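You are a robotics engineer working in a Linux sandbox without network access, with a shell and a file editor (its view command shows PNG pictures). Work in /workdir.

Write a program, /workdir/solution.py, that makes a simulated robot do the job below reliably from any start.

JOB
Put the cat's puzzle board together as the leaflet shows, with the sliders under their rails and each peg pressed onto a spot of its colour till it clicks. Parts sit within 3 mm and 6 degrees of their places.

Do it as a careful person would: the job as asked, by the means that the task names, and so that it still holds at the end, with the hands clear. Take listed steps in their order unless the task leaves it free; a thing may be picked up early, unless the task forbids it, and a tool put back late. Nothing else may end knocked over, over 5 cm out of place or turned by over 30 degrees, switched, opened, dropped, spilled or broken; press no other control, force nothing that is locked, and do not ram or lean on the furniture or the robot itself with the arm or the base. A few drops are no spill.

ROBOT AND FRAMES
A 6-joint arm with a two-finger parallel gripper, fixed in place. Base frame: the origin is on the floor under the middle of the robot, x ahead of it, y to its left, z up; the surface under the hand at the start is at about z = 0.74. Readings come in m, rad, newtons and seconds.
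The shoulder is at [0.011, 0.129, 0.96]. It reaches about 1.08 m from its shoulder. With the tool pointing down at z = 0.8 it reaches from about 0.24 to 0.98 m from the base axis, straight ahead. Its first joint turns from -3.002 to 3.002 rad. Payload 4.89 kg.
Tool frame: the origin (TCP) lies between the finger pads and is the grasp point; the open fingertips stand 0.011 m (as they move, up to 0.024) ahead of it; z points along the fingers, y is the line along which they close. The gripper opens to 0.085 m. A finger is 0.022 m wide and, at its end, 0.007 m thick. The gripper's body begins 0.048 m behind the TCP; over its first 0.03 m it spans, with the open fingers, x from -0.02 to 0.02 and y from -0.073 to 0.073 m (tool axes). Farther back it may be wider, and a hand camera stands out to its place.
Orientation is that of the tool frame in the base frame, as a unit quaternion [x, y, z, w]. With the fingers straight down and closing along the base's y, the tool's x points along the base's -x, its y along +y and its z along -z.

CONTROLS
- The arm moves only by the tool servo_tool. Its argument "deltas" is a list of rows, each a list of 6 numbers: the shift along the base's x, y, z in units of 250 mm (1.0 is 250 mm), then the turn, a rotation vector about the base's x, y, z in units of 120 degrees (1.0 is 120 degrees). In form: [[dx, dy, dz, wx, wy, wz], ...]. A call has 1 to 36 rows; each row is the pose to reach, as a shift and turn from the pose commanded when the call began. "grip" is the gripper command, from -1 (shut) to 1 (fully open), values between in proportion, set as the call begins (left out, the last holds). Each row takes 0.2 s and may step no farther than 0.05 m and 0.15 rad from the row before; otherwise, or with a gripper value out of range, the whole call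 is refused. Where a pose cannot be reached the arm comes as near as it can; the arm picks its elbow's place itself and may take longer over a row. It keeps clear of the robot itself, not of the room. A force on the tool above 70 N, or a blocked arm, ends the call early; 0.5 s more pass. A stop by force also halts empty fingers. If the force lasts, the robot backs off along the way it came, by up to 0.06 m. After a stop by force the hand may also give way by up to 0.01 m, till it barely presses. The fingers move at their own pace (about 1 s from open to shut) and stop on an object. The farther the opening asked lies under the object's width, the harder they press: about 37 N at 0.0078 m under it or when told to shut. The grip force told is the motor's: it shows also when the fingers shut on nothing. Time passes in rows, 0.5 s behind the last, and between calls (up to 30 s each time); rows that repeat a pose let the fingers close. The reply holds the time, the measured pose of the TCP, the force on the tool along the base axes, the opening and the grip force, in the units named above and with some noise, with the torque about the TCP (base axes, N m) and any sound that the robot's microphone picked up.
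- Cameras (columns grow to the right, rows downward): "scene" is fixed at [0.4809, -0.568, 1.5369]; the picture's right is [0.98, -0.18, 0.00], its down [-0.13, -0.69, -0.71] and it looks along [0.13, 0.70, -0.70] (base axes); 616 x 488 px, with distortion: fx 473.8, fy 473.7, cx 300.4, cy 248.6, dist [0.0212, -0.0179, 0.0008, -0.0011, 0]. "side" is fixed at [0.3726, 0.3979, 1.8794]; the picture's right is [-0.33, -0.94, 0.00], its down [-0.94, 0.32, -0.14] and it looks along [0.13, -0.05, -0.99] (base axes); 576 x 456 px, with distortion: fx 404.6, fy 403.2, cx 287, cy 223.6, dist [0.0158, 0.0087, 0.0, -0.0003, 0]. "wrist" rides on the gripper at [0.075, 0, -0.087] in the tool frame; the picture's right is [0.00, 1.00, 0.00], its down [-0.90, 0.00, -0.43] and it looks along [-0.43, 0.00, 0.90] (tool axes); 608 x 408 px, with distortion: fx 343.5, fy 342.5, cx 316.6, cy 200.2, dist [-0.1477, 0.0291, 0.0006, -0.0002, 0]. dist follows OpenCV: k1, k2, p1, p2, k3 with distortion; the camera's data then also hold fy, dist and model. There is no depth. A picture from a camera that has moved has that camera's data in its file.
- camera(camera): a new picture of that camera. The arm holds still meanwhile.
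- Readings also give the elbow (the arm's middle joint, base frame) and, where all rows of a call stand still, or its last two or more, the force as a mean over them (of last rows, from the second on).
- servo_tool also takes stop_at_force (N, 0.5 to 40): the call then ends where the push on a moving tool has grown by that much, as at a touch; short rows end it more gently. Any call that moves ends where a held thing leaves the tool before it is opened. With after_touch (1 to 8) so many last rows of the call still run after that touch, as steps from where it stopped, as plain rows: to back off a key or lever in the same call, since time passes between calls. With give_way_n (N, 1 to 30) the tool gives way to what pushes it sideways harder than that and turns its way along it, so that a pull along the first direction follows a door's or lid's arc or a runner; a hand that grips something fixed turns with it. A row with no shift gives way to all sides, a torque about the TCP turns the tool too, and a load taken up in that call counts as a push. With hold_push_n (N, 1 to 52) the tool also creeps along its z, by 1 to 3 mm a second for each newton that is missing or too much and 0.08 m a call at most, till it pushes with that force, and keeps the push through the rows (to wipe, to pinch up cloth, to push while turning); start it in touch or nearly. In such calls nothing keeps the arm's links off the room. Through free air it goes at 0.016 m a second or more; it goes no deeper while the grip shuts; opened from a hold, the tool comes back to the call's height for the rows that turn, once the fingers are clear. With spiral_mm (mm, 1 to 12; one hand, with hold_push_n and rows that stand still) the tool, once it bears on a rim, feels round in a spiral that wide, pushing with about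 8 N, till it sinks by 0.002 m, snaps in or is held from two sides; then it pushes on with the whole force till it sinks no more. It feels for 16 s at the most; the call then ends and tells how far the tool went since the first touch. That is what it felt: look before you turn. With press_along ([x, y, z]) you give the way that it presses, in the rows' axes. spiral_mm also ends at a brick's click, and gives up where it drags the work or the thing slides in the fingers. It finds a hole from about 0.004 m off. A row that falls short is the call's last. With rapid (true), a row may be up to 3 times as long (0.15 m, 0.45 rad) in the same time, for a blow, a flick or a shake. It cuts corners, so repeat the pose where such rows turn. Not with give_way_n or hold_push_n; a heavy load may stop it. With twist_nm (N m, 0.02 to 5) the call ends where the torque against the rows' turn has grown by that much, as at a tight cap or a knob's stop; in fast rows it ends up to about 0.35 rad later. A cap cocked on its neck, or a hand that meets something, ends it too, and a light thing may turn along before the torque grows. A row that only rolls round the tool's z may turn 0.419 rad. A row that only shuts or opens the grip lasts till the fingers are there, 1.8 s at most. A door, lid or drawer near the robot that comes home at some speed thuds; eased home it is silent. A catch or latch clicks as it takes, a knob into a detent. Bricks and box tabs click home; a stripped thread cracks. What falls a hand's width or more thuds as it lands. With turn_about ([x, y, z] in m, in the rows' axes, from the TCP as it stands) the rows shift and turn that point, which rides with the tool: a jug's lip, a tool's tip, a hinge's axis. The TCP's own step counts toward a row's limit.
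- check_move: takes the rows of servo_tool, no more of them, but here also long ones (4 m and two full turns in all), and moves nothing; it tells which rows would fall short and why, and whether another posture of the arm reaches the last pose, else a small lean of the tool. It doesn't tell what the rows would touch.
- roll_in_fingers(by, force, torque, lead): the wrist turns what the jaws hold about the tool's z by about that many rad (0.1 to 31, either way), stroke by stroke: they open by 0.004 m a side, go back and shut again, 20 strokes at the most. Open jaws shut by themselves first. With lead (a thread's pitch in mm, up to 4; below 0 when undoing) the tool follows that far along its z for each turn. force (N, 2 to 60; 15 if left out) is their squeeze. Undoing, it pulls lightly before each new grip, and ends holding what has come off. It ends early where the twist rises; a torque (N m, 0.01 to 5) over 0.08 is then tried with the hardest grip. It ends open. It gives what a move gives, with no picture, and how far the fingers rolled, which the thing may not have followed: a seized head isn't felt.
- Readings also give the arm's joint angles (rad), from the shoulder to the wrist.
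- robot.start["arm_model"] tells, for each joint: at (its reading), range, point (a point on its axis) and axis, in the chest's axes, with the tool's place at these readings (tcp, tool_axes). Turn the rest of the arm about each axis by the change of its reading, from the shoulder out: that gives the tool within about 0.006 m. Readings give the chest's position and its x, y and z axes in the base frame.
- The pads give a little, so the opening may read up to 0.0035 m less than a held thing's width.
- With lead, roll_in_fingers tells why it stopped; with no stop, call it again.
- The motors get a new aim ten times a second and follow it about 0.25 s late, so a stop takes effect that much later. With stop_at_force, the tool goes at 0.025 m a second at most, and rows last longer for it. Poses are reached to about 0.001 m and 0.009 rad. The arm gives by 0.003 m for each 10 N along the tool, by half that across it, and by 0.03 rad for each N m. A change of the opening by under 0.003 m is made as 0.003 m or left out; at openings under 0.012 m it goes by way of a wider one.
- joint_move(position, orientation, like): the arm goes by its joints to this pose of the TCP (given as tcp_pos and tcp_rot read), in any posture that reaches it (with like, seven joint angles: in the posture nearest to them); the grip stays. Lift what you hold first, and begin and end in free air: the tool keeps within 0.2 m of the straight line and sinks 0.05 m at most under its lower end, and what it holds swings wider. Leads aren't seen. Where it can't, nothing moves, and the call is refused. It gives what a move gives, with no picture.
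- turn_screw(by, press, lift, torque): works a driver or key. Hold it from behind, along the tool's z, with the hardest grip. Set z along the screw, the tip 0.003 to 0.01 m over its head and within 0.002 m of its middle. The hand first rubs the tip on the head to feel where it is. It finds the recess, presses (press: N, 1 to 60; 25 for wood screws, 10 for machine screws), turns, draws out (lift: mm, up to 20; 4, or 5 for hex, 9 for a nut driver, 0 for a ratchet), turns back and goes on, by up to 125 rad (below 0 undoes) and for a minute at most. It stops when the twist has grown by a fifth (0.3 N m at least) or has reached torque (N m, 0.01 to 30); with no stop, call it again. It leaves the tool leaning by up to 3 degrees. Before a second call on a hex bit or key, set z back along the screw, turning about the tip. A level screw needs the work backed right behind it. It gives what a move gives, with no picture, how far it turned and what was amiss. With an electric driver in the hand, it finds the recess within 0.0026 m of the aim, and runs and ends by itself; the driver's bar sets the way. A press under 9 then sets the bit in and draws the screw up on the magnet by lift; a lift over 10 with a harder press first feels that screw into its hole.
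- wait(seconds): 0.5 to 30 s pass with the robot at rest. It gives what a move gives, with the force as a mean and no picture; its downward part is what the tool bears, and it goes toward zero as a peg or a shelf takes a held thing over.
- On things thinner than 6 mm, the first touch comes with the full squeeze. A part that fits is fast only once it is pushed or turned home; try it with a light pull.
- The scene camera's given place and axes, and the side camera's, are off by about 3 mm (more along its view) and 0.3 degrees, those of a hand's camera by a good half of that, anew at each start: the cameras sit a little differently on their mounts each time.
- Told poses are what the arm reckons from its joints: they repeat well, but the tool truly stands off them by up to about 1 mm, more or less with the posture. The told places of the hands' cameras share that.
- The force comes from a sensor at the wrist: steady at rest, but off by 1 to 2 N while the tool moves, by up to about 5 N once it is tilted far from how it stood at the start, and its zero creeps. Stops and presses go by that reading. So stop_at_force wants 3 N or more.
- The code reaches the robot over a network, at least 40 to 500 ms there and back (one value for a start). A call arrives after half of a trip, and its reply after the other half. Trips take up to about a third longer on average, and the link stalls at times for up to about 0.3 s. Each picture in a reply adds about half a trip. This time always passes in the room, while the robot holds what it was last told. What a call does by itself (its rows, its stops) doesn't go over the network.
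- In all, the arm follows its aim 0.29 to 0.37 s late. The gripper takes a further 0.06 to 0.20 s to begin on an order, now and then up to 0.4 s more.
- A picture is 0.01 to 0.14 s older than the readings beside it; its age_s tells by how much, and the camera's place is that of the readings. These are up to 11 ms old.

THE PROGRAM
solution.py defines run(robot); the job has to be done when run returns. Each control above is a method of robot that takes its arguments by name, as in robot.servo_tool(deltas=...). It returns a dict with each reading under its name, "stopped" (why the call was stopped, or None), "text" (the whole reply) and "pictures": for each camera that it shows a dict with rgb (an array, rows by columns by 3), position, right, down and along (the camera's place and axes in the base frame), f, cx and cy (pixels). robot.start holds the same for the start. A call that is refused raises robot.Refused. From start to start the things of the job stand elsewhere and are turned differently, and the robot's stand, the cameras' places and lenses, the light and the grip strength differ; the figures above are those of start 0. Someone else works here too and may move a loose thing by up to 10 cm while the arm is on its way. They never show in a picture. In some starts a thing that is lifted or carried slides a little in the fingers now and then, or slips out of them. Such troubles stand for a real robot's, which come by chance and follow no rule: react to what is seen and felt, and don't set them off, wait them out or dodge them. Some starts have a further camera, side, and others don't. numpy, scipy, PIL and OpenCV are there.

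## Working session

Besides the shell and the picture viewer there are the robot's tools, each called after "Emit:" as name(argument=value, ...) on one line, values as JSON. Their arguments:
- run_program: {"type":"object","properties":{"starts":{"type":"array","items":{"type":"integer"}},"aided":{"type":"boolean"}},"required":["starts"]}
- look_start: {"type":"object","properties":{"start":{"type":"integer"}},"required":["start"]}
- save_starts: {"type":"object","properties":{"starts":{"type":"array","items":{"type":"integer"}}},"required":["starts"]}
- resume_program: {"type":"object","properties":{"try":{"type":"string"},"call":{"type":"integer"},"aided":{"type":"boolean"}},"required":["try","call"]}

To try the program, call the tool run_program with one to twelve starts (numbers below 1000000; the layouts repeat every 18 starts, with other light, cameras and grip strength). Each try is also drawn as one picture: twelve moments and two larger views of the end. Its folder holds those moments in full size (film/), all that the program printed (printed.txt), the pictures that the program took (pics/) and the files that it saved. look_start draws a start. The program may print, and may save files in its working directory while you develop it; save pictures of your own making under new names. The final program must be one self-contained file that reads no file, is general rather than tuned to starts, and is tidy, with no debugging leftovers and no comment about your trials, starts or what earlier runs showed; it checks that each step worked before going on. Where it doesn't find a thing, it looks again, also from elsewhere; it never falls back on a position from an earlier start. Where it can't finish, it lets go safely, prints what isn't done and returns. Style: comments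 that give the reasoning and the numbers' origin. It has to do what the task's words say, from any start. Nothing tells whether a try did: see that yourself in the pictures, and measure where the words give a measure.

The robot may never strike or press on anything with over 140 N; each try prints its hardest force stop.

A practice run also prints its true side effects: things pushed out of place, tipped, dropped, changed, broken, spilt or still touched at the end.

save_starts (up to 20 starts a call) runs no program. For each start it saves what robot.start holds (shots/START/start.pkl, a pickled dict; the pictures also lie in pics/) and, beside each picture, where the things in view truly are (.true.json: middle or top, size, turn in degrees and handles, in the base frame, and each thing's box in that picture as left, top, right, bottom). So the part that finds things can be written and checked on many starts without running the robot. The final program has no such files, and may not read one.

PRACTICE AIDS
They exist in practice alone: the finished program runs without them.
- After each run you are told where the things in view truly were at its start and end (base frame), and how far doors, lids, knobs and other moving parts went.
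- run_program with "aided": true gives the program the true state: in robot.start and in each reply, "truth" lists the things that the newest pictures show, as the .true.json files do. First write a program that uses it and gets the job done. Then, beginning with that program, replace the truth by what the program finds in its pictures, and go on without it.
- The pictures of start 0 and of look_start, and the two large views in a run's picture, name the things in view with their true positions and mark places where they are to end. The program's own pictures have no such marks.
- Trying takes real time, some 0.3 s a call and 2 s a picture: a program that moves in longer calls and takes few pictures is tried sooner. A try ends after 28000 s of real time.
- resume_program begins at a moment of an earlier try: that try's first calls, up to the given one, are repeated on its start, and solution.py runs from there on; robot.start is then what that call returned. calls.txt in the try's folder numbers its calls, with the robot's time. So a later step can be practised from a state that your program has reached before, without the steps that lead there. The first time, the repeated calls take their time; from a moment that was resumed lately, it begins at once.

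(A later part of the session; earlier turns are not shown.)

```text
  # touch  d=[ 0.1 -0.4 -1. ] r=[ 0. -0.  0.]
  628 t=1286.7 rows 1 {'grip': -0.28} p=[837.4 160.9 815. ] F=[0.1, -0.1, 0.3] o=30.8/0.1 mean force: [-0.04, -0.22, 0.48]
  629 t=1288.2 rows 2  p=[837.1 161.1 839.5] F=[-0.4, -0.3, 0.1] o=30.8/0.1 
  630 t=1289.5 rows 1  p=[837.3 161.  863.3] F=[-0.2, -0.5, -0.1] o=30.8/0.1 
  631 t=1292.1 rows 8 {'grip': 1.0} p=[832.7 155.8 875.4] F=[0.1, -0.4, 0.3] o=85.1/0.1 
  632 picture
  633 t=1296.8 rows 15 {'grip': 1.0} p=[833.4 166.6 875.4] F=[-0.1, -0.9, 0.7] o=85.1/0.1 
  634 picture
  # board  d=[-0.2  1.3  0. ] r=[ 0.  0. -0.] 0.91 197.0
  # judge cover d=[-2.   1.8  0.4] r=[1.3 0.1 0. ] 0.68 2.5
  635 t=1299.7 rows 6 {'grip': 1.0} p=[832.1  98.7 923.8] F=[-0.1, -0.5, 0.0] o=85.1/0.2 
  636 picture
  637 t=1304.1 rows 14 {'grip': 1.0} p=[782.3  44.5 923.8] F=[0.0, -0.5, 0.1] o=85.1/0.1 
  638 picture
  639 t=1308.4 rows 13 {'grip': 1.0} p=[832.  -10.1 923.9] F=[-0.1, -0.4, 0.3] o=85.1/0.0 
  640 picture
  # board  d=[-1.1 -1.3  0. ] r=[ 0.   0.  -0.4] 0.78 242.0
  # judge cover d=[-1.2  0.3 -0. ] r=[ 1.   0.1 -0. ] 0.78 1.22
  # share 0.99
  # judge cover d=[-1.   1.3 -0.4] r=[-0.4  0.1  0. ] 0.66 1.72
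  # share 1.0
  # judge upright d=[-1.1 -0.6  0.2] r=[-0.   0.4  0.1] 0.73 0.96
  # share 0.9
  # judge green drum d=[-0.9 -4.5  0.2] r=[-9.6 -0.3 -0.1] 0.77 1.65
  # share 0.85
  # judge purple drum d=[-1.9 -1.8 -0. ] r=[-0.1  0.1  0.2] 0.8 2.54
  # share 0.88
  # judge orange peg d=[ 0.4 -1.4  0.9] r=[-0.2 -0.2 -0. ] 0.92 1.63
  # share 0.86
  # judge orange peg d=[ 0.4 -2.1  1. ] r=[-0.5 -0.   0. ] 0.91 2.11
  # share 0.78
  # judge teal peg d=[-0.1 -0.7  0.3] r=[-0.5  0.4 -0. ] 0.92 0.58
  # share 0.91
  # judge teal peg d=[ 0.2 -1.3  0.4] r=[-0.6 -0.4  0. ] 0.76 1.18
  # share 0.78
  # judge teal peg d=[ 0.2 -2.   0.8] r=[-1.5  0.1  0. ] 0.74 1.77
  # share 0.77
  # judge stop pin d=[ 0.  -2.5  0.4] r=[-2.9  0.9  0. ] 0.65 1.5
  # share 0.32
  # judge blue slider d=[ 0.5 -0.6  1.6] r=[-0.7  2.1  0.9] 0.78 1.89
  # share 0.95
  # judge yellow slider d=[ 1.1 -1.2  0.8] r=[0.4 3.5 0.5] 0.9 2.46
  # share 0.93
  # judge red slider d=[ 1.1 -2.5  1.4] r=[-0.9  0.2 -0. ] 0.94 2.91
  # share 0.97
  # judge orange peg d=[-0.3 -0.9  0.7] r=[-0.3  0.4  0. ] 0.9 1.06
  # share 0.9
  # board  d=[0. 0. 0.] r=[0. 0. 0.] 0.79 250.0
  # new cup at [581.5  88.3 763. ] tilt 90 0.37 0.99 0.0
  641 t=1313.0 rows 8  p=[ 832.3   -9.9 1080.1] F=[-0.2, -0.3, 0.1] o=85.1/0.1 
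The puzzle is put together.

start 8: the program ran to its end; ended at 938 s after 480 calls; force stops 0; side effects: none; picture: runs/008_start8/film.png
truly, at the start (base frame, m): puzzle board middle [0.849, 0.035, 0.758], turned -94.0 degrees; red slider middle [0.752, -0.304, 0.753], turned -113.0 degrees; yellow slider middle [0.587, -0.382, 0.753], turned 120.0 degrees; blue slider middle [0.669, -0.35, 0.753], turned 165.0 degrees; stop pin middle [0.614, -0.081, 0.761], turned -91.0 degrees; notched upright middle [0.678, 0.2, 0.782], turned 61.0 degrees; notched upright middle [0.959, 0.455, 0.782], turned -8.0 degrees; notched upright middle [0.903, 0.325, 0.782], turned 50.0 degrees; green treat drum middle [0.686, 0.451, 0.759], turned 60.0 degrees; purple treat drum middle [0.878, 0.417, 0.759], turned 83.0 degrees; treat cup middle [0.57, 0.162, 0.758], turned -167.0 degrees; cup cover middle [0.832, -0.238, 0.755], turned 57.0 degrees; treat cup middle [0.768, 0.348, 0.758], turned -167.0 degrees; cup cover middle [1.026, -0.228, 0.755], turned -155.0 degrees; tall orange peg middle [0.678, -0.107, 0.75], turned -156.0 degrees; short teal peg middle [0.747, -0.184, 0.75], turned -54.0 degrees
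truly, at the end (base frame, m): puzzle board middle [0.846, 0.035, 0.758], turned -94.0 degrees; red slider middle [0.79, 0.143, 0.777], turned -94.0 degrees; yellow slider middle [0.786, 0.093, 0.777], turned 86.0 degrees; blue slider middle [0.783, 0.043, 0.777], turned -94.0 degrees; stop pin middle [0.78, -0.008, 0.768], turned -80.0 degrees; notched upright middle [0.678, 0.2, 0.782], turned 61.0 degrees; notched upright middle [0.959, 0.455, 0.782], turned -8.0 degrees; notched upright middle [0.903, 0.325, 0.782], turned 50.0 degrees; green treat drum middle [0.686, 0.451, 0.759], turned 60.0 degrees; purple treat drum middle [0.878, 0.417, 0.759], turned 83.0 degrees; treat cup middle [0.57, 0.162, 0.758], turned -167.0 degrees; cup cover middle [0.832, -0.238, 0.755], turned 57.0 degrees; treat cup middle [0.768, 0.348, 0.758], turned -167.0 degrees; cup cover middle [1.026, -0.228, 0.755], turned -155.0 degrees; tall orange peg middle [0.857, 0.17, 0.793], turned 58.0 degrees; short teal peg middle [0.854, 0.133, 0.781], turned 103.0 degrees
 p=[ 543.1 -428.4  942.6] F=[-0.3, 0.6, -0.9] o=85.3/0.1 
  456 picture
  # board  d=[0. 0. 0.] r=[0. 0. 0.] 0.0 0.0
  # board  d=[0. 0. 0.] r=[0. 0. 0.] 0.0 0.0

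== orange peg t=884.1 call 456 cost 3.1 w 22 tilt 44>50 last False at [ 624. -473.  752.]
  457 t=889.7 rows 17 {'grip': 1.0} p=[ 548.2 -491.5  857.2] F=[1.1, 2.5, -1.6] o=85.3/0.1 
  458 t=891.1 rows 3  p=[ 548.3 -491.6  816.5] F=[0.4, 2.2, -1.4] o=85.3/0.1 
  459 picture
  # board  d=[-1.5 -1.2  0. ] r=[ 0.   0.  -5.5] 0.3 119.0
Setback: the board is no longer where it was
  460 t=893.3 rows 5  p=[ 548.3 -491.5  916.7] F=[0.4, 1.3, -2.3] o=85.3/0.1 
  461 t=898.0 rows 19 {'grip': 1.0} p=[ 542.6 -554.2  941.5] F=[-1.3, 0.9, -0.7] o=85.3/0.0 
  462 picture
  463 t=901.7 rows 13 {'grip': 1.0} p=[ 485.5 -491.5  942.5] F=[-1.2, 0.5, 0.5] o=85.3/0.1 
  464 picture
  465 t=905.7 rows 14 {'grip': 1.0} p=[ 543.  -428.5  942.3] F=[-1.7, 1.2, -0.5] o=85.3/0.1 
  466 picture
  # board  d=[0. 0. 0.] r=[0. 0. 0.] 0.0 0.0
  # board  d=[0. 0. 0.] r=[0. 0. 0.] 0.0 0.0

== orange peg t=905.7 call 466 cost 3.1 w 22 tilt 44>50 last False at [ 624. -473.  752.]
  467 t=911.3 rows 17 {'grip': 1.0} p=[ 548.3 -492.2  856.6] F=[0.7, 2.2, -0.8] o=85.3/0.0 
  468 t=912.7 rows 3  p=[ 548.2 -492.1  817.4] F=[1.2, 1.6, -1.0] o=85.3/0.0 
  469 picture
  # board  d=[-0.2 -1.   0. ] r=[ 0.   0.  -0.7] 0.32 125.0
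Setback: the board is no longer where it was
  470 t=914.9 rows 5  p=[ 548.2 -492.   917.1] F=[0.6, 2.3, -1.9] o=85.3/0.0 
  471 t=919.6 rows 19 {'grip': 1.0} p=[ 542.9 -554.7  941.6] F=[-1.3, 1.2, -0.4] o=85.3/0.1 
  472 picture
  473 t=923.4 rows 13 {'grip': 1.0} p=[ 485.1 -492.1  941.8] F=[-0.1, 0.9, 0.0] o=85.3/0.0 
  474 picture
  475 t=927.3 rows 14 {'grip': 1.0} p=[ 542.7 -429.3  942.4] F=[-1.3, 1.1, -0.7] o=85.3/0.1 
  476 picture
  # board  d=[0. 0. 0.] r=[0. 0. 0.] 0.0 0.0
  # board  d=[0. 0. 0.] r=[0. 0. 0.] 0.0 0.0

== orange peg t=927.3 call 476 cost 3.1 w 22 tilt 44>50 last False at [ 624. -472.  752.]
  477 t=932.9 rows 17 {'grip': 1.0} p=[ 548.4 -491.7  856.7] F=[0.3, 2.2, -1.7] o=85.3/0.2 
  478 t=934.3 rows 3  p=[ 548.  -491.8  817.4] F=[0.8, 2.0, -1.2] o=85.3/0.1 
  479 picture
  # board  d=[-1.4 -1.3  0. ] r=[ 0.   0.  -1.3] 0.28 117.0
Setback: the board is no longer where it was
Stopped: the board is no longer where it was
  480 t=938.3 rows 14  p=[ 547.8 -491.7 1079.9] F=[1.1, 1.7, -1.8] o=85.3/0.1 
Not put in: orange peg, upright, upright, upright, purple drum, green drum, cup, cup, cover, cover

start 11: the program ran to its end; ended at 921 s after 492 calls; force stops 0; side effects: none; picture: runs/008_start11/film.png
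truly, at the start (base frame, m): puzzle board middle [0.84, 0.05, 0.758], turned -90.0 degrees; red slider middle [0.651, -0.288, 0.753], turned 142.0 degrees; yellow slider middle [0.67, 0.037, 0.753], turned 65.0 degrees; blue slider middle [0.688, -0.206, 0.753], turned -109.0 degrees; stop pin middle [0.632, -0.138, 0.761], turned -110.0 degrees; notched upright middle [0.704, 0.27, 0.782], turned 6.0 degrees; notched upright middle [0.766, 0.559, 0.782], turned 76.0 degrees; notched upright middle [1.003, 0.366, 0.782], turned 120.0 degrees; green treat drum middle [0.715, 0.352, 0.759], turned 71.0 degrees; purple treat drum middle [0.857, 0.416, 0.759], turned 93.0 degrees; treat cup middle [0.681, 0.193, 0.758], turned 5.0 degrees; cup cover middle [0.755, -0.48, 0.755], turned 87.0 degrees; treat cup middle [0.706, 0.473, 0.758], turned 76.0 degrees; cup cover middle [1.064, -0.289, 0.755], turned 178.0 degrees; tall orange peg middle [1.01, 0.039, 0.75], turned 97.0 degrees; short teal peg middle [0.678, -0.437, 0.75], turned -11.0 degrees
truly, at the end (base frame, m): puzzle board middle [0.861, 0.018, 0.768], turned -37.0 degrees; red slider middle [0.74, 0.026, 0.78], turned 143.0 degrees; yellow slider middle [0.781, -0.005, 0.78], turned 143.0 degrees; blue slider middle [0.822, -0.036, 0.78], turned -37.0 degrees; stop pin middle [0.847, -0.059, 0.777], turned -110.0 degrees; notched upright middle [0.704, 0.27, 0.782], turned 6.0 degrees; notched upright middle [0.766, 0.559, 0.782], turned 76.0 degrees; notched upright middle [1.003, 0.366, 0.782], turned 120.0 degrees; green treat drum middle [0.715, 0.352, 0.759], turned 71.0 degrees; purple treat drum middle [0.857, 0.416, 0.759], turned 93.0 degrees; treat cup middle [0.681, 0.193, 0.758],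 turned 5.0 degrees; cup cover middle [0.755, -0.48, 0.755], turned 87.0 degrees; treat cup middle [0.706, 0.473, 0.758], turned 76.0 degrees; cup cover middle [1.064, -0.289, 0.755], turned 178.0 degrees; tall orange peg middle [1.042, 0.027, 0.754], turned -69.0 degrees; short teal peg middle [0.678, -0.437, 0.75], turned -11.0 degrees
 t=858.5 rows 18 {'grip': 1.0} p=[ 742.7 -238.2  851.4] F=[-0.4, 0.5, 0.2] o=84.8/0.1 
  461 t=859.6 rows 2  p=[ 742.3 -237.9  842.3] F=[0.0, 0.5, 0.1] o=84.8/0.0 
  462 picture
  # board  d=[-0.7 -4.3  0. ] r=[ 0.   0.  -9.3] 0.04 75.0
Setback: the board is no longer where it was
  463 t=861.5 rows 5  p=[ 741.9 -237.6  940.1] F=[-0.2, 0.6, -0.1] o=85.1/0.1 
  464 t=864.0 rows 9 {'grip': 1.0} p=[ 736.9 -175.1  941.9] F=[-0.2, 0.3, 0.2] o=84.8/0.1 
  465 picture
  466 t=867.8 rows 14 {'grip': 1.0} p=[ 679.2 -238.   942.5] F=[0.2, 0.7, 0.4] o=84.8/0.1 
  467 picture
  468 t=871.3 rows 13 {'grip': 1.0} p=[ 736.9 -300.6  942.3] F=[0.2, 0.5, 0.0] o=84.8/0.0 
  469 picture
  # board  d=[ 8.6 -2.   0. ] r=[ 0.   0.  -4.2] 0.03 367.0
  470 t=877.2 rows 9 {'grip': 1.0} p=[836.7 -11.8 941.9] F=[-0.1, 0.6, 0.1] o=84.8/0.1 
  471 picture
  472 t=880.7 rows 13 {'grip': 1.0} p=[778.8  51.8 941.9] F=[-0.1, 0.7, 0.3] o=85.1/0.0 
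  473 picture
  474 t=884.5 rows 14 {'grip': 1.0} p=[836.7 114.7 941.8] F=[-0.4, 0.2, 0.3] o=84.8/0.0 
  475 picture
  # board  d=[-0.4 -0.2  0. ] r=[0.  0.  0.2] 0.03 990.0
  476 t=889.2 rows 7  p=[ 836.1  114.9 1080.4] F=[0.2, 0.9, -0.1] o=84.8/0.0 
  477 t=893.8 rows 19 {'grip': 1.0} p=[ 672.1  382.2 1079.9] F=[0.1, 0.5, 0.2] o=84.8/0.0 
  478 picture
  479 t=896.9 rows 10 {'grip': 1.0} p=[ 672.    52.9 1080. ] F=[-0.1, 1.1, 0.1] o=84.8/0.0 
  480 picture
  481 t=899.8 rows 10 {'grip': 1.0} p=[ 672.4 -277.6 1079.9] F=[-0.1, 0.3, 0.5] o=84.8/0.1 
  482 picture
  483 t=902.7 rows 10 {'grip': 1.0} p=[ 855.6 -271.8 1079.1] F=[-0.3, 0.2, 0.4] o=84.8/0.0 
  484 picture
  485 t=905.7 rows 10 {'grip': 1.0} p=[ 872.    52.5 1080.3] F=[-0.2, 0.2, 0.3] o=84.8/0.1 
  486 picture
  487 t=908.4 rows 9 {'grip': 1.0} p=[ 820.   358.9 1079.7] F=[-0.1, 0.5, 0.4] o=84.8/0.0 
  488 picture
  # board  d=[-2.6 -5.1  0. ] r=[0.  0.  2.8] 0.03 1749.0

== teal peg t=908.4 call 488 cost 0.3 w 22 tilt 0>0 last True at [ 742. -238.  740.]
  489 t=916.7 rows 18 {'grip': 1.0} p=[ 742.7 -237.7  851.2] F=[-0.2, 0.9, 0.5] o=84.8/0.0 
  490 t=917.8 rows 2  p=[ 742.1 -237.   843.1] F=[-0.3, 0.5, 0.5] o=84.8/0.1 
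  491 picture
  # board  d=[0. 0. 0.] r=[0. 0. 0.] 0.0 63.0
Setback: the board is no longer where it was
Stopped: the board is no longer where it was
  492 t=921.1 rows 12  p=[ 742.2 -237.2 1079.2] F=[-0.3, 0.7, -0.1] o=84.8/0.1 
Not put in: teal peg, teal peg, orange peg, orange peg, orange peg, upright, upright, upright, purple drum, green drum, cup, cup, cover, cover

start 15: the program ran to its end; ended at 1363 s after 742 calls; force stops 0; side effects: none; picture: runs/008_start15/film.png
truly, at the start (base frame, m): puzzle board middle [0.776, 0.045, 0.758], turned -93.0 degrees; red slider middle [0.581, -0.339, 0.753], turned -64.0 degrees; yellow slider middle [0.573, -0.128, 0.753], turned 63.0 degrees; blue slider middle [0.695, -0.232, 0.753], turned -36.0 degrees; stop pin middle [0.63, 0.111, 0.761], turned -51.0 degrees; notched upright middle [0.759, 0.562, 0.782], turned -96.0 degrees; notched upright middle [0.77, 0.401, 0.782], turned -147.0 degrees; notched upright middle [0.668, 0.436, 0.782], turned -161.0 degrees; green treat drum middle [0.746, 0.466, 0.759], turned -8.0 degrees; purple treat drum middle [0.896, 0.323, 0.759], turned 22.0 degrees; treat cup middle [0.67, 0.321, 0.758], turned 141.0 degrees; cup cover middle [0.548, 0.131, 0.755], turned -72.0 degrees; treat cup middle [0.577, 0.309, 0.758], turned -139.0 degrees; cup cover middle [0.694, -0.403, 0.755], turned -58.0 degrees; tall orange peg middle [0.837, -0.165, 0.75], turned 28.0 degrees; short teal peg middle [0.593, -0.238, 0.75], turned -149.0 degrees
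truly, at the end (base frame, m): puzzle board middle [0.767, 0.044, 0.758], turned -95.0 degrees; red slider middle [0.713, 0.151, 0.777], turned -95.0 degrees; yellow slider middle [0.708, 0.101, 0.777], turned 85.0 degrees; blue slider middle [0.704, 0.051, 0.777], turned -95.0 degrees; stop pin middle [0.699, 0.002, 0.768], turned -71.0 degrees; notched upright middle [0.827, 0.002, 0.789], turned 85.0 degrees; notched upright middle [0.842, 0.166, 0.789], turned -95.0 degrees; notched upright middle [0.835, 0.084, 0.789], turned 85.0 degrees; green treat drum middle [0.838, 0.126, 0.82], turned 85.0 degrees; purple treat drum middle [0.83, 0.043, 0.819], turned -95.0 degrees; treat cup middle [0.818, -0.079, 0.765], turned 111.0 degrees; cup cover middle [0.818, -0.08, 0.791], turned -92.0 degrees; treat cup middle [0.754, -0.074, 0.765], turned -174.0 degrees; cup cover middle [0.754, -0.074, 0.791], turned -33.0 degrees; tall orange peg middle [0.781, 0.178, 0.793], turned -132.0 degrees; short teal peg middle [0.771, 0.068, 0.781], turned -20.0 degrees
753.8 -73.9 814.8] F=[-0.3, 0.3, 0.6] o=30.8/0.1 mean force: [-0.11, 0.2, 0.79]
  730 t=1341.1 rows 2  p=[753.7 -73.5 839.4] F=[0.0, -0.8, 0.4] o=30.8/0.1 
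  731 t=1342.1 rows 1  p=[753.5 -73.6 863.5] F=[-0.4, -0.5, 0.5] o=30.8/0.0 
  732 t=1344.2 rows 6 {'grip': 1.0} p=[749.3 -68.5 875.2] F=[0.6, -1.0, 0.0] o=85.1/0.1 
  733 picture
  734 t=1348.3 rows 15 {'grip': 1.0} p=[749.8 -79.1 875.7] F=[0.0, -0.6, 0.4] o=85.1/0.0 
  735 picture
  # board  d=[-0.3 -0.2  0. ] r=[0. 0. 0.] 0.79 174.0
  # judge cover d=[ 0.4 -0.9 -0.2] r=[-0.9 -0.6 -0. ] 0.72 0.73
  736 t=1351.3 rows 9 {'grip': 1.0} p=[761.2 -10.1 924.2] F=[0.1, 0.1, 0.6] o=85.1/0.1 
  737 picture
  738 t=1355.0 rows 13 {'grip': 1.0} p=[711.4  43.6 924. ] F=[0.8, -0.3, 0.3] o=85.1/0.1 
  739 picture
  740 t=1359.0 rows 14 {'grip': 1.0} p=[761.2  98.3 924. ] F=[-0.1, -0.8, 0.5] o=85.1/0.1 
  741 picture
  # board  d=[0.1 0.2 0. ] r=[0. 0. 0.] 0.9 189.0
  # judge cover d=[ 0.5 -0.7 -0.4] r=[-0.4  0.8  0. ] 0.86 0.95
  # share 1.0
  # judge cover d=[ 0.3 -0.5 -0.1] r=[ 0.4  0.1 -0. ] 0.73 0.7
  # share 1.0
  # judge upright d=[-0.  -8.1  2.3] r=[-5.7 -0.4 -1.2] 0.45 4.39
  # share 0.84
  # judge purple drum d=[0.5 1.8 0.6] r=[10.   0.3  0.4] 0.87 1.73
  # share 0.91
  # judge orange peg d=[-0.2 -0.3  1. ] r=[-0.5 -0.2 -0. ] 0.9 1.05
  # share 0.92
  # judge orange peg d=[-0.4  0.   0.8] r=[ 0.5  0.6 -0. ] 0.82 0.85
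  # share 0.92
  # judge orange peg d=[-0.1  0.3  0.1] r=[ 0.9  0.2 -0. ] 0.92 0.2
  # share 0.93
  # judge teal peg d=[-0.1  0.2  0.1] r=[0.7 0.3 0. ] 0.93 0.1
  # share 0.95
  # judge teal peg d=[-0.1  0.   0.5] r=[ 0.9  0.2 -0. ] 0.93 0.56
  # share 0.93
  # judge teal peg d=[ 0.1 -0.2  0.7] r=[ 0.4 -0.5  0. ] 0.82 0.75
  # share 0.89
  # judge stop pin d=[ 1.5  0.2 -0.4] r=[-0.1 -1.7  0. ] 0.69 1.01
  # share 0.35
  # judge blue slider d=[-0.1 -0.1  1.3] r=[-0.5 -4.6 -0.5] 0.92 1.69
  # share 0.97
  # judge red slider d=[ 1.3 -0.3  2.7] r=[-0.  -6.3  0.1] 0.83 2.64
  # share 0.99
  # judge green drum d=[-0.1  2.   0.3] r=[ 9.  -0.9 -0.2] 0.74 1.07
  # share 0.9
  # judge yellow slider d=[1.7 0.  3.2] r=[ 0.1 -4.1  0.1] 0.96 3.31
  # share 0.97
  # judge upright d=[ 0.1 -0.7  0.1] r=[-0.5 -0.1  0.1] 0.78 0.32
  # share 0.88
  # board  d=[ 0. -0.  0.] r=[ 0.  0. -0.] 0.9 187.0
  # new cup at [480.4 -57.5 763. ] tilt 90 0.25 1.0 1.0
  # new cup at [481.1 173.  763. ] tilt 90 0.39 1.0 0.0
  742 t=1362.9 rows 8  p=[ 761.    97.9 1080. ] F=[0.0, -0.3, 0.1] o=85.1/0.1 
The puzzle is put together.

start 4: the program ran to its end; ended at 714 s after 326 calls; force stops 0; side effects: none; picture: runs/008_start4/film.png
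truly, at the start (base frame, m): puzzle board middle [0.687, -0.153, 0.758], turned -173.0 degrees; red slider middle [0.722, -0.556, 0.753], turned 112.0 degrees; yellow slider middle [0.59, -0.572, 0.753], turned 167.0 degrees; blue slider middle [0.687, -0.429, 0.753], turned -69.0 degrees; stop pin middle [0.576, -0.307, 0.761], turned 130.0 degrees; notched upright middle [0.569, 0.138, 0.782], turned 151.0 degrees; notched upright middle [0.487, -0.026, 0.782], turned -18.0 degrees; notched upright middle [0.822, 0.193, 0.782], turned -29.0 degrees; green treat drum middle [0.864, 0.069, 0.759], turned 9.0 degrees; purple treat drum middle [0.716, 0.047, 0.759], turned -4.0 degrees; treat cup middle [0.585, 0.046, 0.758], turned -94.0 degrees; cup cover middle [0.503, -0.375, 0.755], turned -82.0 degrees; treat cup middle [0.619, 0.208, 0.758], turned -72.0 degrees; cup cover middle [0.651, -0.343, 0.755], turned -124.0 degrees; tall orange peg middle [0.576, -0.506, 0.75], turned -14.0 degrees; short teal peg middle [0.891, -0.509, 0.75], turned 122.0 degrees
truly, at the end (base frame, m): puzzle board middle [0.595, -0.155, 0.758], turned -164.0 degrees; red slider middle [0.674, -0.066, 0.777], turned -164.0 degrees; yellow slider middle [0.626, -0.079, 0.777], turned -164.0 degrees; blue slider middle [0.578, -0.092, 0.777], turned 16.0 degrees; stop pin middle [0.531, -0.106, 0.768], turned 146.0 degrees; notched upright middle [0.569, 0.138, 0.782], turned 151.0 degrees; notched upright middle [0.487, -0.026, 0.782], turned -18.0 degrees; notched upright middle [0.822, 0.193, 0.782], turned -29.0 degrees; green treat drum middle [0.864, 0.069, 0.759], turned 9.0 degrees; purple treat drum middle [0.716, 0.047, 0.759], turned -4.0 degrees; treat cup middle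 [0.585, 0.046, 0.758], turned -94.0 degrees; cup cover middle [0.503, -0.375, 0.755], turned -82.0 degrees; treat cup middle [0.619, 0.208, 0.758], turned -72.0 degrees; cup cover middle [0.651, -0.343, 0.755], turned -124.0 degrees; tall orange peg middle [0.576, -0.506, 0.75], turned -14.0 degrees; short teal peg middle [0.689, -0.13, 0.781], turned -134.0 degrees
 # board  d=[-0.  0.  0.] r=[0. 0. 0.] 0.93 867.0
Setback: no teal peg can be got at
  312 t=683.6 rows 1  p=[ 571.1 -156.1  942. ] F=[-0.5, 0.0, 1.5] o=85.2/0.0 mean force: [-0.68, -0.21, 1.38]
  313 t=685.5 rows 3 {'grip': 1.0} p=[ 565.9 -219.2  942.1] F=[-0.4, 0.2, 1.5] o=85.2/0.1 
  314 picture
  315 t=690.0 rows 13 {'grip': 1.0} p=[ 508.3 -156.2  941.9] F=[-0.8, -0.6, 1.3] o=85.2/0.1 
  316 picture
  317 t=694.8 rows 14 {'grip': 1.0} p=[565.7 -93.6 941.7] F=[-0.5, -0.6, 1.2] o=85.2/0.2 
  318 picture
  # board  d=[ 0.3 -0.   0. ] r=[ 0.  0. -0.] 0.92 977.0
  # judge teal peg d=[-0.6  0.1  0.2] r=[0.8 1.  0. ] 1.0 0.38
  # share 1.0
  # judge teal peg d=[-0.2 -0.1  0. ] r=[0.1 0.5 0. ] 1.0 0.19
  # share 0.99
  # judge stop pin d=[ 0.9 -2.2 -0.2] r=[-2.5 -1.   0. ] 0.75 1.45
  # share 0.4
  # judge yellow slider d=[1.4 1.4 2. ] r=[ 0.8 -7.1 -0.1] 0.88 2.29
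  # share 0.98
  # judge red slider d=[ 1.4  0.5 -0.3] r=[ 1.1 -0.9 -0.1] 0.93 1.28
  # share 0.99
  # judge blue slider d=[1.  0.9 2.1] r=[ 0.2 -6.1 -0. ] 0.95 2.23
  # share 0.97
  # board  d=[-0.  0.  0.] r=[0. 0. 0.] 0.92 982.0
  # new cup at [ 431.4 -482.9  763. ] tilt 90 0.2 0.97 0.0
Setback: no teal peg can be got at
  319 t=697.9 rows 1  p=[565.6 -93.6 941.7] F=[-0.8, -0.5, 1.1] o=85.2/0.0 mean force: [-0.41, -0.53, 1.23]
  320 t=699.7 rows 3 {'grip': 1.0} p=[560.1 -30.4 941.8] F=[-0.7, -0.8, 1.4] o=85.2/0.0 
  321 picture
  322 t=704.5 rows 14 {'grip': 1.0} p=[502.6 -93.7 942.9] F=[-0.3, -0.7, 1.1] o=85.2/0.1 
  323 picture
  324 t=709.2 rows 13 {'grip': 1.0} p=[ 560.3 -156.5  941.2] F=[-0.5, -0.7, 1.8] o=85.2/0.0 
  325 picture
  # board  d=[-0.2  0.   0. ] r=[0. 0. 0.] 0.95 878.0
  # judge teal peg d=[0.  0.1 0.6] r=[0.2 1.2 0. ] 0.92 0.75
  # share 1.0
  # judge teal peg d=[-0.1  0.   0.3] r=[ 0.1  0.9 -0. ] 1.0 0.29
  # share 0.99
  # judge stop pin d=[-0.   1.  -0.2] r=[ 1.9  0.5 -0. ] 0.69 0.41
  # share 0.37
  # judge yellow slider d=[ 1.5 -2.4  2.3] r=[ 1.1 -7.2 -0.7] 0.89 3.46
  # share 1.0
  # judge red slider d=[ 1.5  0.1 -0. ] r=[-0.5 -0.9 -0.9] 0.5 1.32
  # share 0.99
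  # judge blue slider d=[ 1.  -1.8  2.6] r=[-0.3 -6.6 -0.1] 0.93 3.06
  # share 0.97
  # board  d=[-0.  0.  0.] r=[0. 0. 0.] 0.95 879.0
Setback: no teal peg can be got at
Stopped: no teal peg can be got at
  326 t=713.5 rows 7  p=[ 560.  -155.9 1080.9] F=[-0.5, -0.5, 1.3] o=85.2/0.0 
Not put in: teal peg, orange peg, orange peg, orange peg, upright, upright, upright, purple drum, green drum, cup, cup, cover, cover

start 7: the program ran to its end; ended at 1032 s after 624 calls; force stops 0; side effects: none; picture: runs/008_start7/film.png
truly, at the start (base frame, m): puzzle board middle [0.853, 0.006, 0.758], turned -89.0 degrees; red slider middle [0.648, -0.333, 0.753], turned 13.0 degrees; yellow slider middle [0.647, -0.246, 0.753], turned -139.0 degrees; blue slider middle [0.731, -0.268, 0.753], turned 162.0 degrees; stop pin middle [0.691, 0.042, 0.761], turned -69.0 degrees; notched upright middle [0.821, 0.351, 0.782], turned 165.0 degrees; notched upright middle [0.79, 0.477, 0.782], turned -129.0 degrees; notched upright middle [0.941, 0.373, 0.782], turned -50.0 degrees; green treat drum middle [0.742, 0.24, 0.759], turned -74.0 degrees; purple treat drum middle [0.962, 0.284, 0.759], turned -87.0 degrees; treat cup middle [0.657, 0.331, 0.758], turned -144.0 degrees; cup cover middle [0.825, -0.235, 0.755], turned 33.0 degrees; treat cup middle [0.707, 0.435, 0.758], turned -88.0 degrees; cup cover middle [0.691, -0.108, 0.755], turned -46.0 degrees; tall orange peg middle [0.943, -0.304, 0.75], turned 4.0 degrees; short teal peg middle [0.743, -0.343, 0.75], turned 117.0 degrees
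truly, at the end (base frame, m): puzzle board middle [0.853, 0.006, 0.758], turned -89.0 degrees; red slider middle [0.788, 0.109, 0.777], turned 91.0 degrees; yellow slider middle [0.788, 0.059, 0.777], turned -89.0 degrees; blue slider middle [0.789, 0.009, 0.777], turned 91.0 degrees; stop pin middle [0.789, -0.042, 0.768], turned -68.0 degrees; notched upright middle [0.915, 0.135, 0.789], turned 91.0 degrees; notched upright middle [0.917, -0.029, 0.789], turned -89.0 degrees; notched upright middle [0.916, 0.054, 0.789], turned -89.0 degrees; green treat drum middle [0.917, 0.094, 0.819], turned -90.0 degrees; purple treat drum middle [0.917, 0.012, 0.82], turned -89.0 degrees; treat cup middle [0.917, -0.111, 0.765], turned -173.0 degrees; cup cover middle [0.916, -0.111, 0.791], turned 49.0 degrees; treat cup middle [0.853, -0.111, 0.765], turned -137.0 degrees; cup cover middle [0.852, -0.111, 0.791], turned -46.0 degrees; tall orange peg middle [0.854, 0.067, 0.793], turned 145.0 degrees; short teal peg middle [0.855, 0.031, 0.782], turned -33.0 degrees
g as the tool got
  # touch  d=[ 0.7 -0.3 -0.8] r=[-0. -0.  0.]
  611 t=1011.1 rows 1 {'grip': -0.29} p=[ 852.  -111.6  814.9] F=[-0.1, -0.1, -0.4] o=30.8/0.0 mean force: [-0.24, -0.13, -0.12]
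  612 t=1012.2 rows 2  p=[ 852.1 -111.7  839.2] F=[0.0, 0.0, -1.2] o=30.8/0.1 
  613 t=1013.1 rows 1  p=[ 851.9 -111.4  863.7] F=[-0.2, -0.2, -1.2] o=30.8/0.1 
  614 t=1015.0 rows 6 {'grip': 1.0} p=[ 848.7 -107.   876.1] F=[0.1, 0.0, -1.2] o=85.1/0.0 
  615 picture
  616 t=1018.8 rows 15 {'grip': 1.0} p=[ 848.8 -116.9  875.6] F=[0.0, 0.3, -0.9] o=85.1/0.1 
  617 picture
  # board  d=[-0.2 -0.5  0. ] r=[0.  0.  0.1] 0.76 175.0
  # judge cover d=[-0.5  0.  -0.5] r=[-0.1  0.3 -0. ] 0.7 0.68
  618 t=1020.9 rows 6 {'grip': 1.0} p=[848.3 -47.7 924.3] F=[-0.2, 0.0, -1.1] o=85.1/0.0 
  619 picture
  620 t=1024.3 rows 13 {'grip': 1.0} p=[799.2   6.  924.1] F=[0.3, -0.4, -0.9] o=85.1/0.1 
  621 picture
  622 t=1027.9 rows 14 {'grip': 1.0} p=[848.2  60.7 923.8] F=[-0.3, -0.1, -0.6] o=85.1/0.1 
  623 picture
  # board  d=[0.  0.4 0. ] r=[ 0.   0.  -0.2] 0.96 195.0
  # judge cover d=[ 0.3 -0.  -0.4] r=[-0.6  0.2 -0. ] 0.64 0.55
  # share 1.0
  # judge cover d=[-0.1  0.2 -0.2] r=[-0.   0.6 -0. ] 0.85 0.25
  # share 1.0
  # judge upright d=[-0.3 -0.5 -0.1] r=[-0.4  0.2 -0.1] 0.78 0.24
  # share 0.92
  # judge green drum d=[0.3 4.4 0.1] r=[10.5 -0.2 -0.2] 0.8 0.96
  # share 0.91
  # judge purple drum d=[0.4 3.5 0.4] r=[10.  -0.5 -0.3] 0.82 0.34
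  # share 0.92
  # judge orange peg d=[ 0.1 -0.   0.3] r=[ 0.2 -0.2  0. ] 0.96 0.28
  # share 0.94
  # judge orange peg d=[0.  0.1 0.4] r=[-0.  -0.1 -0. ] 0.95 0.37
  # share 0.94
  # judge teal peg d=[0.  0.1 0.2] r=[ 0.7 -0.7  0. ] 0.9 0.28
  # share 0.92
  # judge teal peg d=[-0.   0.1  0.7] r=[-0.3  0.   0. ] 0.94 0.75
  # share 0.94
  # judge teal peg d=[ 0.   0.1 -0.1] r=[0.  0.1 0. ] 0.92 0.18
  # share 0.98
  # judge stop pin d=[ 1.1 -1.1 -0.3] r=[-1.6 -1.1  0. ] 0.69 0.98
  # share 0.37
  # judge blue slider d=[-1.   2.5  0.9] r=[ 0.2 -2.4  0.1] 0.78 3.05
  # share 0.99
  # judge yellow slider d=[ 0.5 -0.3  0.6] r=[-1.7  3.9  1.1] 0.98 1.52
  # share 0.97
  # judge red slider d=[ 0.4 -0.5  2.1] r=[ 0.9 -5.3  0.2] 0.88 2.27
  # share 0.97
  # judge orange peg d=[0.  0.1 0.3] r=[ 0.1 -0.1 -0. ] 0.97 0.35
  # share 0.95
  # board  d=[ 0. -0.  0.] r=[ 0.  0. -0.] 0.96 195.0
  # new cup at [572.4  25.  773. ] tilt 131 0.48 0.97 0.0
  624 t=1031.7 rows 8  p=[ 848.1   60.7 1079.4] F=[0.0, -0.2, -1.1] o=85.1/0.0 
The puzzle is put together.

start 9: the program ran to its end; ended at 1049 s after 612 calls; force stops 0; side effects: none; picture: runs/008_start9/film.png
truly, at the start (base frame, m): puzzle board middle [0.838, 0.084, 0.758], turned -89.0 degrees; red slider middle [1.044, -0.3, 0.753], turned 95.0 degrees; yellow slider middle [0.764, -0.404, 0.753], turned 171.0 degrees; blue slider middle [0.975, -0.371, 0.753], turned -18.0 degrees; stop pin middle [0.637, 0.163, 0.761], turned -179.0 degrees; notched upright middle [0.766, 0.322, 0.782], turned 30.0 degrees; notched upright middle [0.974, 0.092, 0.782], turned 178.0 degrees; notched upright middle [0.972, 0.281, 0.782], turned -54.0 degrees; green treat drum middle [0.668, 0.384, 0.759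], turned 107.0 degrees; purple treat drum middle [0.694, 0.544, 0.759], turned -35.0 degrees; treat cup middle [0.949, 0.346, 0.758], turned 79.0 degrees; cup cover middle [0.835, -0.238, 0.755], turned -121.0 degrees; treat cup middle [0.669, 0.221, 0.758], turned 151.0 degrees; cup cover middle [0.655, 0.087, 0.755], turned -116.0 degrees; tall orange peg middle [0.746, -0.319, 0.75], turned 76.0 degrees; short teal peg middle [0.779, -0.156, 0.75], turned 50.0 degrees
truly, at the end (base frame, m): puzzle board middle [0.835, 0.086, 0.758], turned -90.0 degrees; red slider middle [0.771, 0.189, 0.777], turned 90.0 degrees; yellow slider middle [0.771, 0.139, 0.777], turned -90.0 degrees; blue slider middle [0.772, 0.087, 0.777], turned 90.0 degrees; stop pin middle [0.771, 0.038, 0.768], turned 166.0 degrees; notched upright middle [0.899, 0.05, 0.789], turned 90.0 degrees; notched upright middle [0.899, 0.214, 0.789], turned -90.0 degrees; notched upright middle [0.899, 0.132, 0.789], turned -90.0 degrees; green treat drum middle [0.9, 0.174, 0.819], turned 90.0 degrees; purple treat drum middle [0.9, 0.092, 0.819], turned -90.0 degrees; treat cup middle [0.898, -0.032, 0.765], turned 64.0 degrees; cup cover middle [0.897, -0.031, 0.791], turned -106.0 degrees; treat cup middle [0.834, -0.032, 0.765], turned 120.0 degrees; cup cover middle [0.833, -0.032, 0.791], turned -131.0 degrees; tall orange peg middle [0.837, 0.073, 0.793], turned -89.0 degrees; short teal peg middle [0.837, 0.184, 0.781], turned -28.0 degrees
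he tool got
  # touch  d=[ 0.5 -0.  -0.7] r=[ 0. -0.  0.]
  599 t=1027.4 rows 1 {'grip': -0.28} p=[834.5 -32.2 814.9] F=[-0.3, -0.7, 0.2] o=30.7/0.1 mean force: [0.05, -0.53, 0.62]
  600 t=1028.5 rows 2  p=[834.4 -32.2 839.5] F=[-0.6, -0.2, 0.2] o=30.7/0.1 
  601 t=1029.5 rows 1  p=[834.  -32.2 863. ] F=[-0.1, 0.5, 0.3] o=30.7/0.0 
  602 t=1031.5 rows 6 {'grip': 1.0} p=[830.5 -26.4 875.5] F=[-0.1, -0.3, -0.5] o=85.1/0.0 
  603 picture
  604 t=1035.5 rows 15 {'grip': 1.0} p=[830.1 -37.6 875.8] F=[0.4, 0.4, 0.2] o=85.1/0.1 
  605 picture
  # board  d=[-0.2 -0.   0. ] r=[ 0.  0. -0.] 0.79 175.0
  # judge cover d=[-0.2 -0.3 -0.1] r=[-1.1 -0.3  0. ] 0.78 0.31
  606 t=1037.7 rows 6 {'grip': 1.0} p=[830.6  31.6 924. ] F=[-0.3, -0.4, 0.2] o=85.1/0.1 
  607 picture
  608 t=1041.2 rows 13 {'grip': 1.0} p=[782.2  85.9 923.9] F=[-0.4, -0.5, -0.4] o=85.1/0.0 
  609 picture
  610 t=1044.8 rows 13 {'grip': 1.0} p=[831.  139.9 923.7] F=[0.5, -0.4, 0.2] o=85.1/0.0 
  611 picture
  # board  d=[-0.3  0.1  0. ] r=[0. 0. 0.] 0.89 194.0
  # judge cover d=[-0.3 -0.1  0.2] r=[-0.3  0.9 -0. ] 0.81 0.25
  # share 1.0
  # judge cover d=[-0.6 -0.1 -0. ] r=[-0.7  0.2 -0. ] 0.74 0.51
  # share 1.0
  # judge upright d=[-0.2 -0.6  0.4] r=[-0.3  0.1 -0.2] 0.71 0.55
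  # share 0.95
  # judge upright d=[ 5.9 -1.8  1. ] r=[-1.1 -4.4 -0.8] 0.53 2.9
  # share 0.86
  # judge green drum d=[ 0.1 15.7  7.3] r=[51.4 -1.1 -0.1] 0.77 0.82
  # share 0.91
  # judge purple drum d=[-0.6 -0.   0.5] r=[-2.7  0.1 -0.3] 0.77 1.16
  # share 0.91
  # judge orange peg d=[-0.3  0.4  0.5] r=[0.8 0.8 0. ] 0.94 0.49
  # share 0.92
  # judge orange peg d=[-0.   0.1  0.9] r=[-0.2 -0.1  0. ] 0.96 0.9
  # share 0.94
  # judge orange peg d=[ 0.2 -0.   1.3] r=[ 0.8 -0.7 -0. ] 0.94 1.33
  # share 0.94
  # judge teal peg d=[-0.1  0.3  0.4] r=[ 0.7  0.1 -0. ] 0.92 0.44
  # share 0.95
  # judge teal peg d=[0.1 0.1 0.7] r=[ 0.1 -0.5  0. ] 0.87 0.66
  # share 0.87
  # judge teal peg d=[-0.1  0.2  0.3] r=[0.3 0.3 0. ] 0.92 0.32
  # share 0.97
  # judge stop pin d=[-0.4 -0.   0.2] r=[0.3 1.1 0. ] 0.73 0.24
  # share 0.38
  # judge blue slider d=[ 0.5 -0.2  3. ] r=[-0.9  0.2  0.1] 0.78 3.09
  # share 0.98
  # judge red slider d=[ 0.4 -0.1  1.1] r=[-0.4 -0.8  0.4] 0.95 1.13
  # share 0.99
  # judge yellow slider d=[-0.2 -0.9  0.8] r=[-0.4 -3.5  0.7] 0.86 1.49
  # share 0.99
  # board  d=[-0. -0.  0.] r=[0. 0. 0.] 0.89 195.0
  612 t=1048.5 rows 8  p=[ 830.9  140.  1080.2] F=[-0.7, -0.3, -0.6] o=85.1/0.1 
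The puzzle is put together.

start 14: the program ran to its end; ended at 3448 s after 2178 calls; force stops 0; side effects: cpuz post1 on the floor; picture: runs/008_start14/film.png
truly, at the start (base frame, m): puzzle board middle [0.841, 0.075, 0.758], turned -91.0 degrees; red slider middle [0.932, -0.367, 0.753], turned -16.0 degrees; yellow slider middle [0.677, -0.308, 0.753], turned -133.0 degrees; blue slider middle [0.674, -0.398, 0.753], turned 52.0 degrees; stop pin middle [0.821, -0.131, 0.761], turned 81.0 degrees; notched upright middle [1.013, 0.344, 0.782], turned -78.0 degrees; notched upright middle [0.653, 0.267, 0.782], turned 115.0 degrees; notched upright middle [0.783, 0.352, 0.782], turned -96.0 degrees; green treat drum middle [0.753, 0.524, 0.759], turned 154.0 degrees; purple treat drum middle [0.67, -0.07, 0.759], turned -154.0 degrees; treat cup middle [0.685, 0.119, 0.758], turned 58.0 degrees; cup cover middle [0.888, -0.153, 0.755], turned 10.0 degrees; treat cup middle [0.683, 0.392, 0.758], turned 62.0 degrees; cup cover middle [0.772, -0.267, 0.755], turned 18.0 degrees; tall orange peg middle [0.983, -0.034, 0.75], turned 125.0 degrees; short teal peg middle [1.099, -0.216, 0.75], turned 21.0 degrees
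truly, at the end (base frame, m): puzzle board middle [0.84, 0.073, 0.758], turned -91.0 degrees; red slider middle [0.777, 0.176, 0.777], turned 89.0 degrees; yellow slider middle [0.777, 0.126, 0.777], turned -91.0 degrees; blue slider middle [0.775, 0.076, 0.777], turned 89.0 degrees; stop pin middle [0.775, 0.026, 0.768], turned 81.0 degrees; notched upright middle [0.904, 0.118, 0.789], turned -91.0 degrees; notched upright middle [0.855, 0.246, 0.007], turned -160.0 degrees; notched upright middle [0.905, 0.2, 0.789], turned -91.0 degrees; green treat drum middle [0.753, 0.524, 0.759], turned 154.0 degrees; purple treat drum middle [0.67, -0.07, 0.759], turned -154.0 degrees; treat cup middle [0.656, 0.085, 0.758], turned 51.0 degrees; cup cover middle [0.888, -0.153, 0.755], turned 10.0 degrees; treat cup middle [0.683, 0.392, 0.758], turned 62.0 degrees; cup cover middle [0.772, -0.267, 0.755], turned 18.0 degrees; tall orange peg middle [0.842, 0.208, 0.794], turned -111.0 degrees; short teal peg middle [0.842, 0.097, 0.781], turned -179.0 degrees
1
  # judge orange peg d=[ 0.1 -0.1  0.5] r=[0.4 0.  0. ] 0.98 0.54
  # share 0.97
  # judge orange peg d=[ 0.   0.2 -0.1] r=[0.3 0.  0. ] 0.9 0.1
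  # share 0.87
  # judge teal peg d=[0.1 0.  0.3] r=[ 0.7 -0.6 -0. ] 0.89 0.37
  # share 0.94
  # judge teal peg d=[0.1 0.1 0.3] r=[ 0.8 -0.8 -0. ] 0.98 0.32
  # share 0.99
  # judge teal peg d=[-0.   0.1  1.1] r=[2.6 1.1 0. ] 0.77 1.29
  # share 0.87
  # judge blue slider d=[-0.4  0.   0.9] r=[ 0.5 -3.5  0.4] 0.87 1.43
  # share 0.97
  # judge yellow slider d=[0.5 4.5 0.6] r=[ 1.6 -0.3  0.1] 0.8 4.2
  # share 0.94
  # judge red slider d=[ 1.4 -0.   3.2] r=[ 0.3 -6.7  0.8] 0.7 3.16
  # share 0.97
  # judge stop pin d=[-2.9 -1.1  0.5] r=[-1.1  3.7  0. ] 0.61 1.78
  # share 0.42
  # board  d=[0. 0. 0.] r=[ 0.  0. -0.] 0.96 741.0
Setback: no upright can be got at
  2171 t=3434.5 rows 1  p=[828.5  73.  942.3] F=[0.1, 0.4, 1.5] o=84.9/0.1 mean force: [0.2, 0.65, 1.77]
  2172 t=3436.0 rows 3 {'grip': 1.0} p=[822.5 135.8 941.4] F=[0.4, 0.7, 1.5] o=84.9/0.1 
  2173 picture
  2174 t=3440.1 rows 14 {'grip': 1.0} p=[766.3  73.5 942.4] F=[0.1, 1.0, 2.2] o=84.9/0.0 
  2175 picture
  2176 t=3444.0 rows 13 {'grip': 1.0} p=[823.1  10.2 942.3] F=[0.3, 1.4, 2.1] o=84.9/0.1 
  2177 picture
  # board  d=[-0.   0.3  0. ] r=[0. 0. 0.] 0.98 714.0
  # judge upright d=[ 0.3 -0.9 -0.5] r=[-0.5 -0.1  0.1] 0.89 0.8
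  # share 0.95
  # judge upright d=[ 0.3 -0.6 -0.6] r=[-0.5 -0.1  0.3] 0.9 0.67
  # share 0.99
  # judge orange peg d=[0.1 0.3 0.9] r=[4.7 0.1 0. ] 0.83 2.25
  # share 0.81
  # judge orange peg d=[0.1 0.2 0.1] r=[ 0.6 -0.2 -0. ] 0.98 0.16
  # share 0.94
  # judge orange peg d=[0.1 0.1 0.3] r=[ 0.4  0.1 -0. ] 0.99 0.33
  # share 0.95
  # judge teal peg d=[0.3 0.3 0.1] r=[ 1.5 -0.5 -0. ] 0.92 0.18
  # share 0.95
  # judge teal peg d=[-0.1  0.3 -0.2] r=[ 1.4  0.1 -0. ] 0.94 0.2
  # share 0.96
  # judge teal peg d=[0.2 0.2 0.3] r=[ 1.1 -0.7  0. ] 0.89 0.35
  # share 0.9
  # judge blue slider d=[-0.8 -2.9  4.3] r=[-1.9  6.5 -0.5] 0.51 4.93
  # share 0.97
  # judge yellow slider d=[-0.  -0.5  1. ] r=[-2.4 -4.3 -0.9] 0.85 1.39
  # share 0.93
  # judge red slider d=[ 0.9 -2.3  1.9] r=[-1.  -5.7  0.3] 0.9 2.79
  # share 0.97
  # judge stop pin d=[ 0.6 -0.9 -0.5] r=[-1.1 -0.9 -0. ] 0.68 0.76
  # share 0.36
  # board  d=[ 0. -0.  0.] r=[ 0.  0. -0.] 0.97 714.0
Setback: no upright can be got at
  2178 t=3447.4 rows 7  p=[ 823.    10.6 1079.8] F=[0.4, 0.5, 1.6] o=84.9/0.0 
Not put in: upright, purple drum, green drum, cup, cup, cover, cover
```

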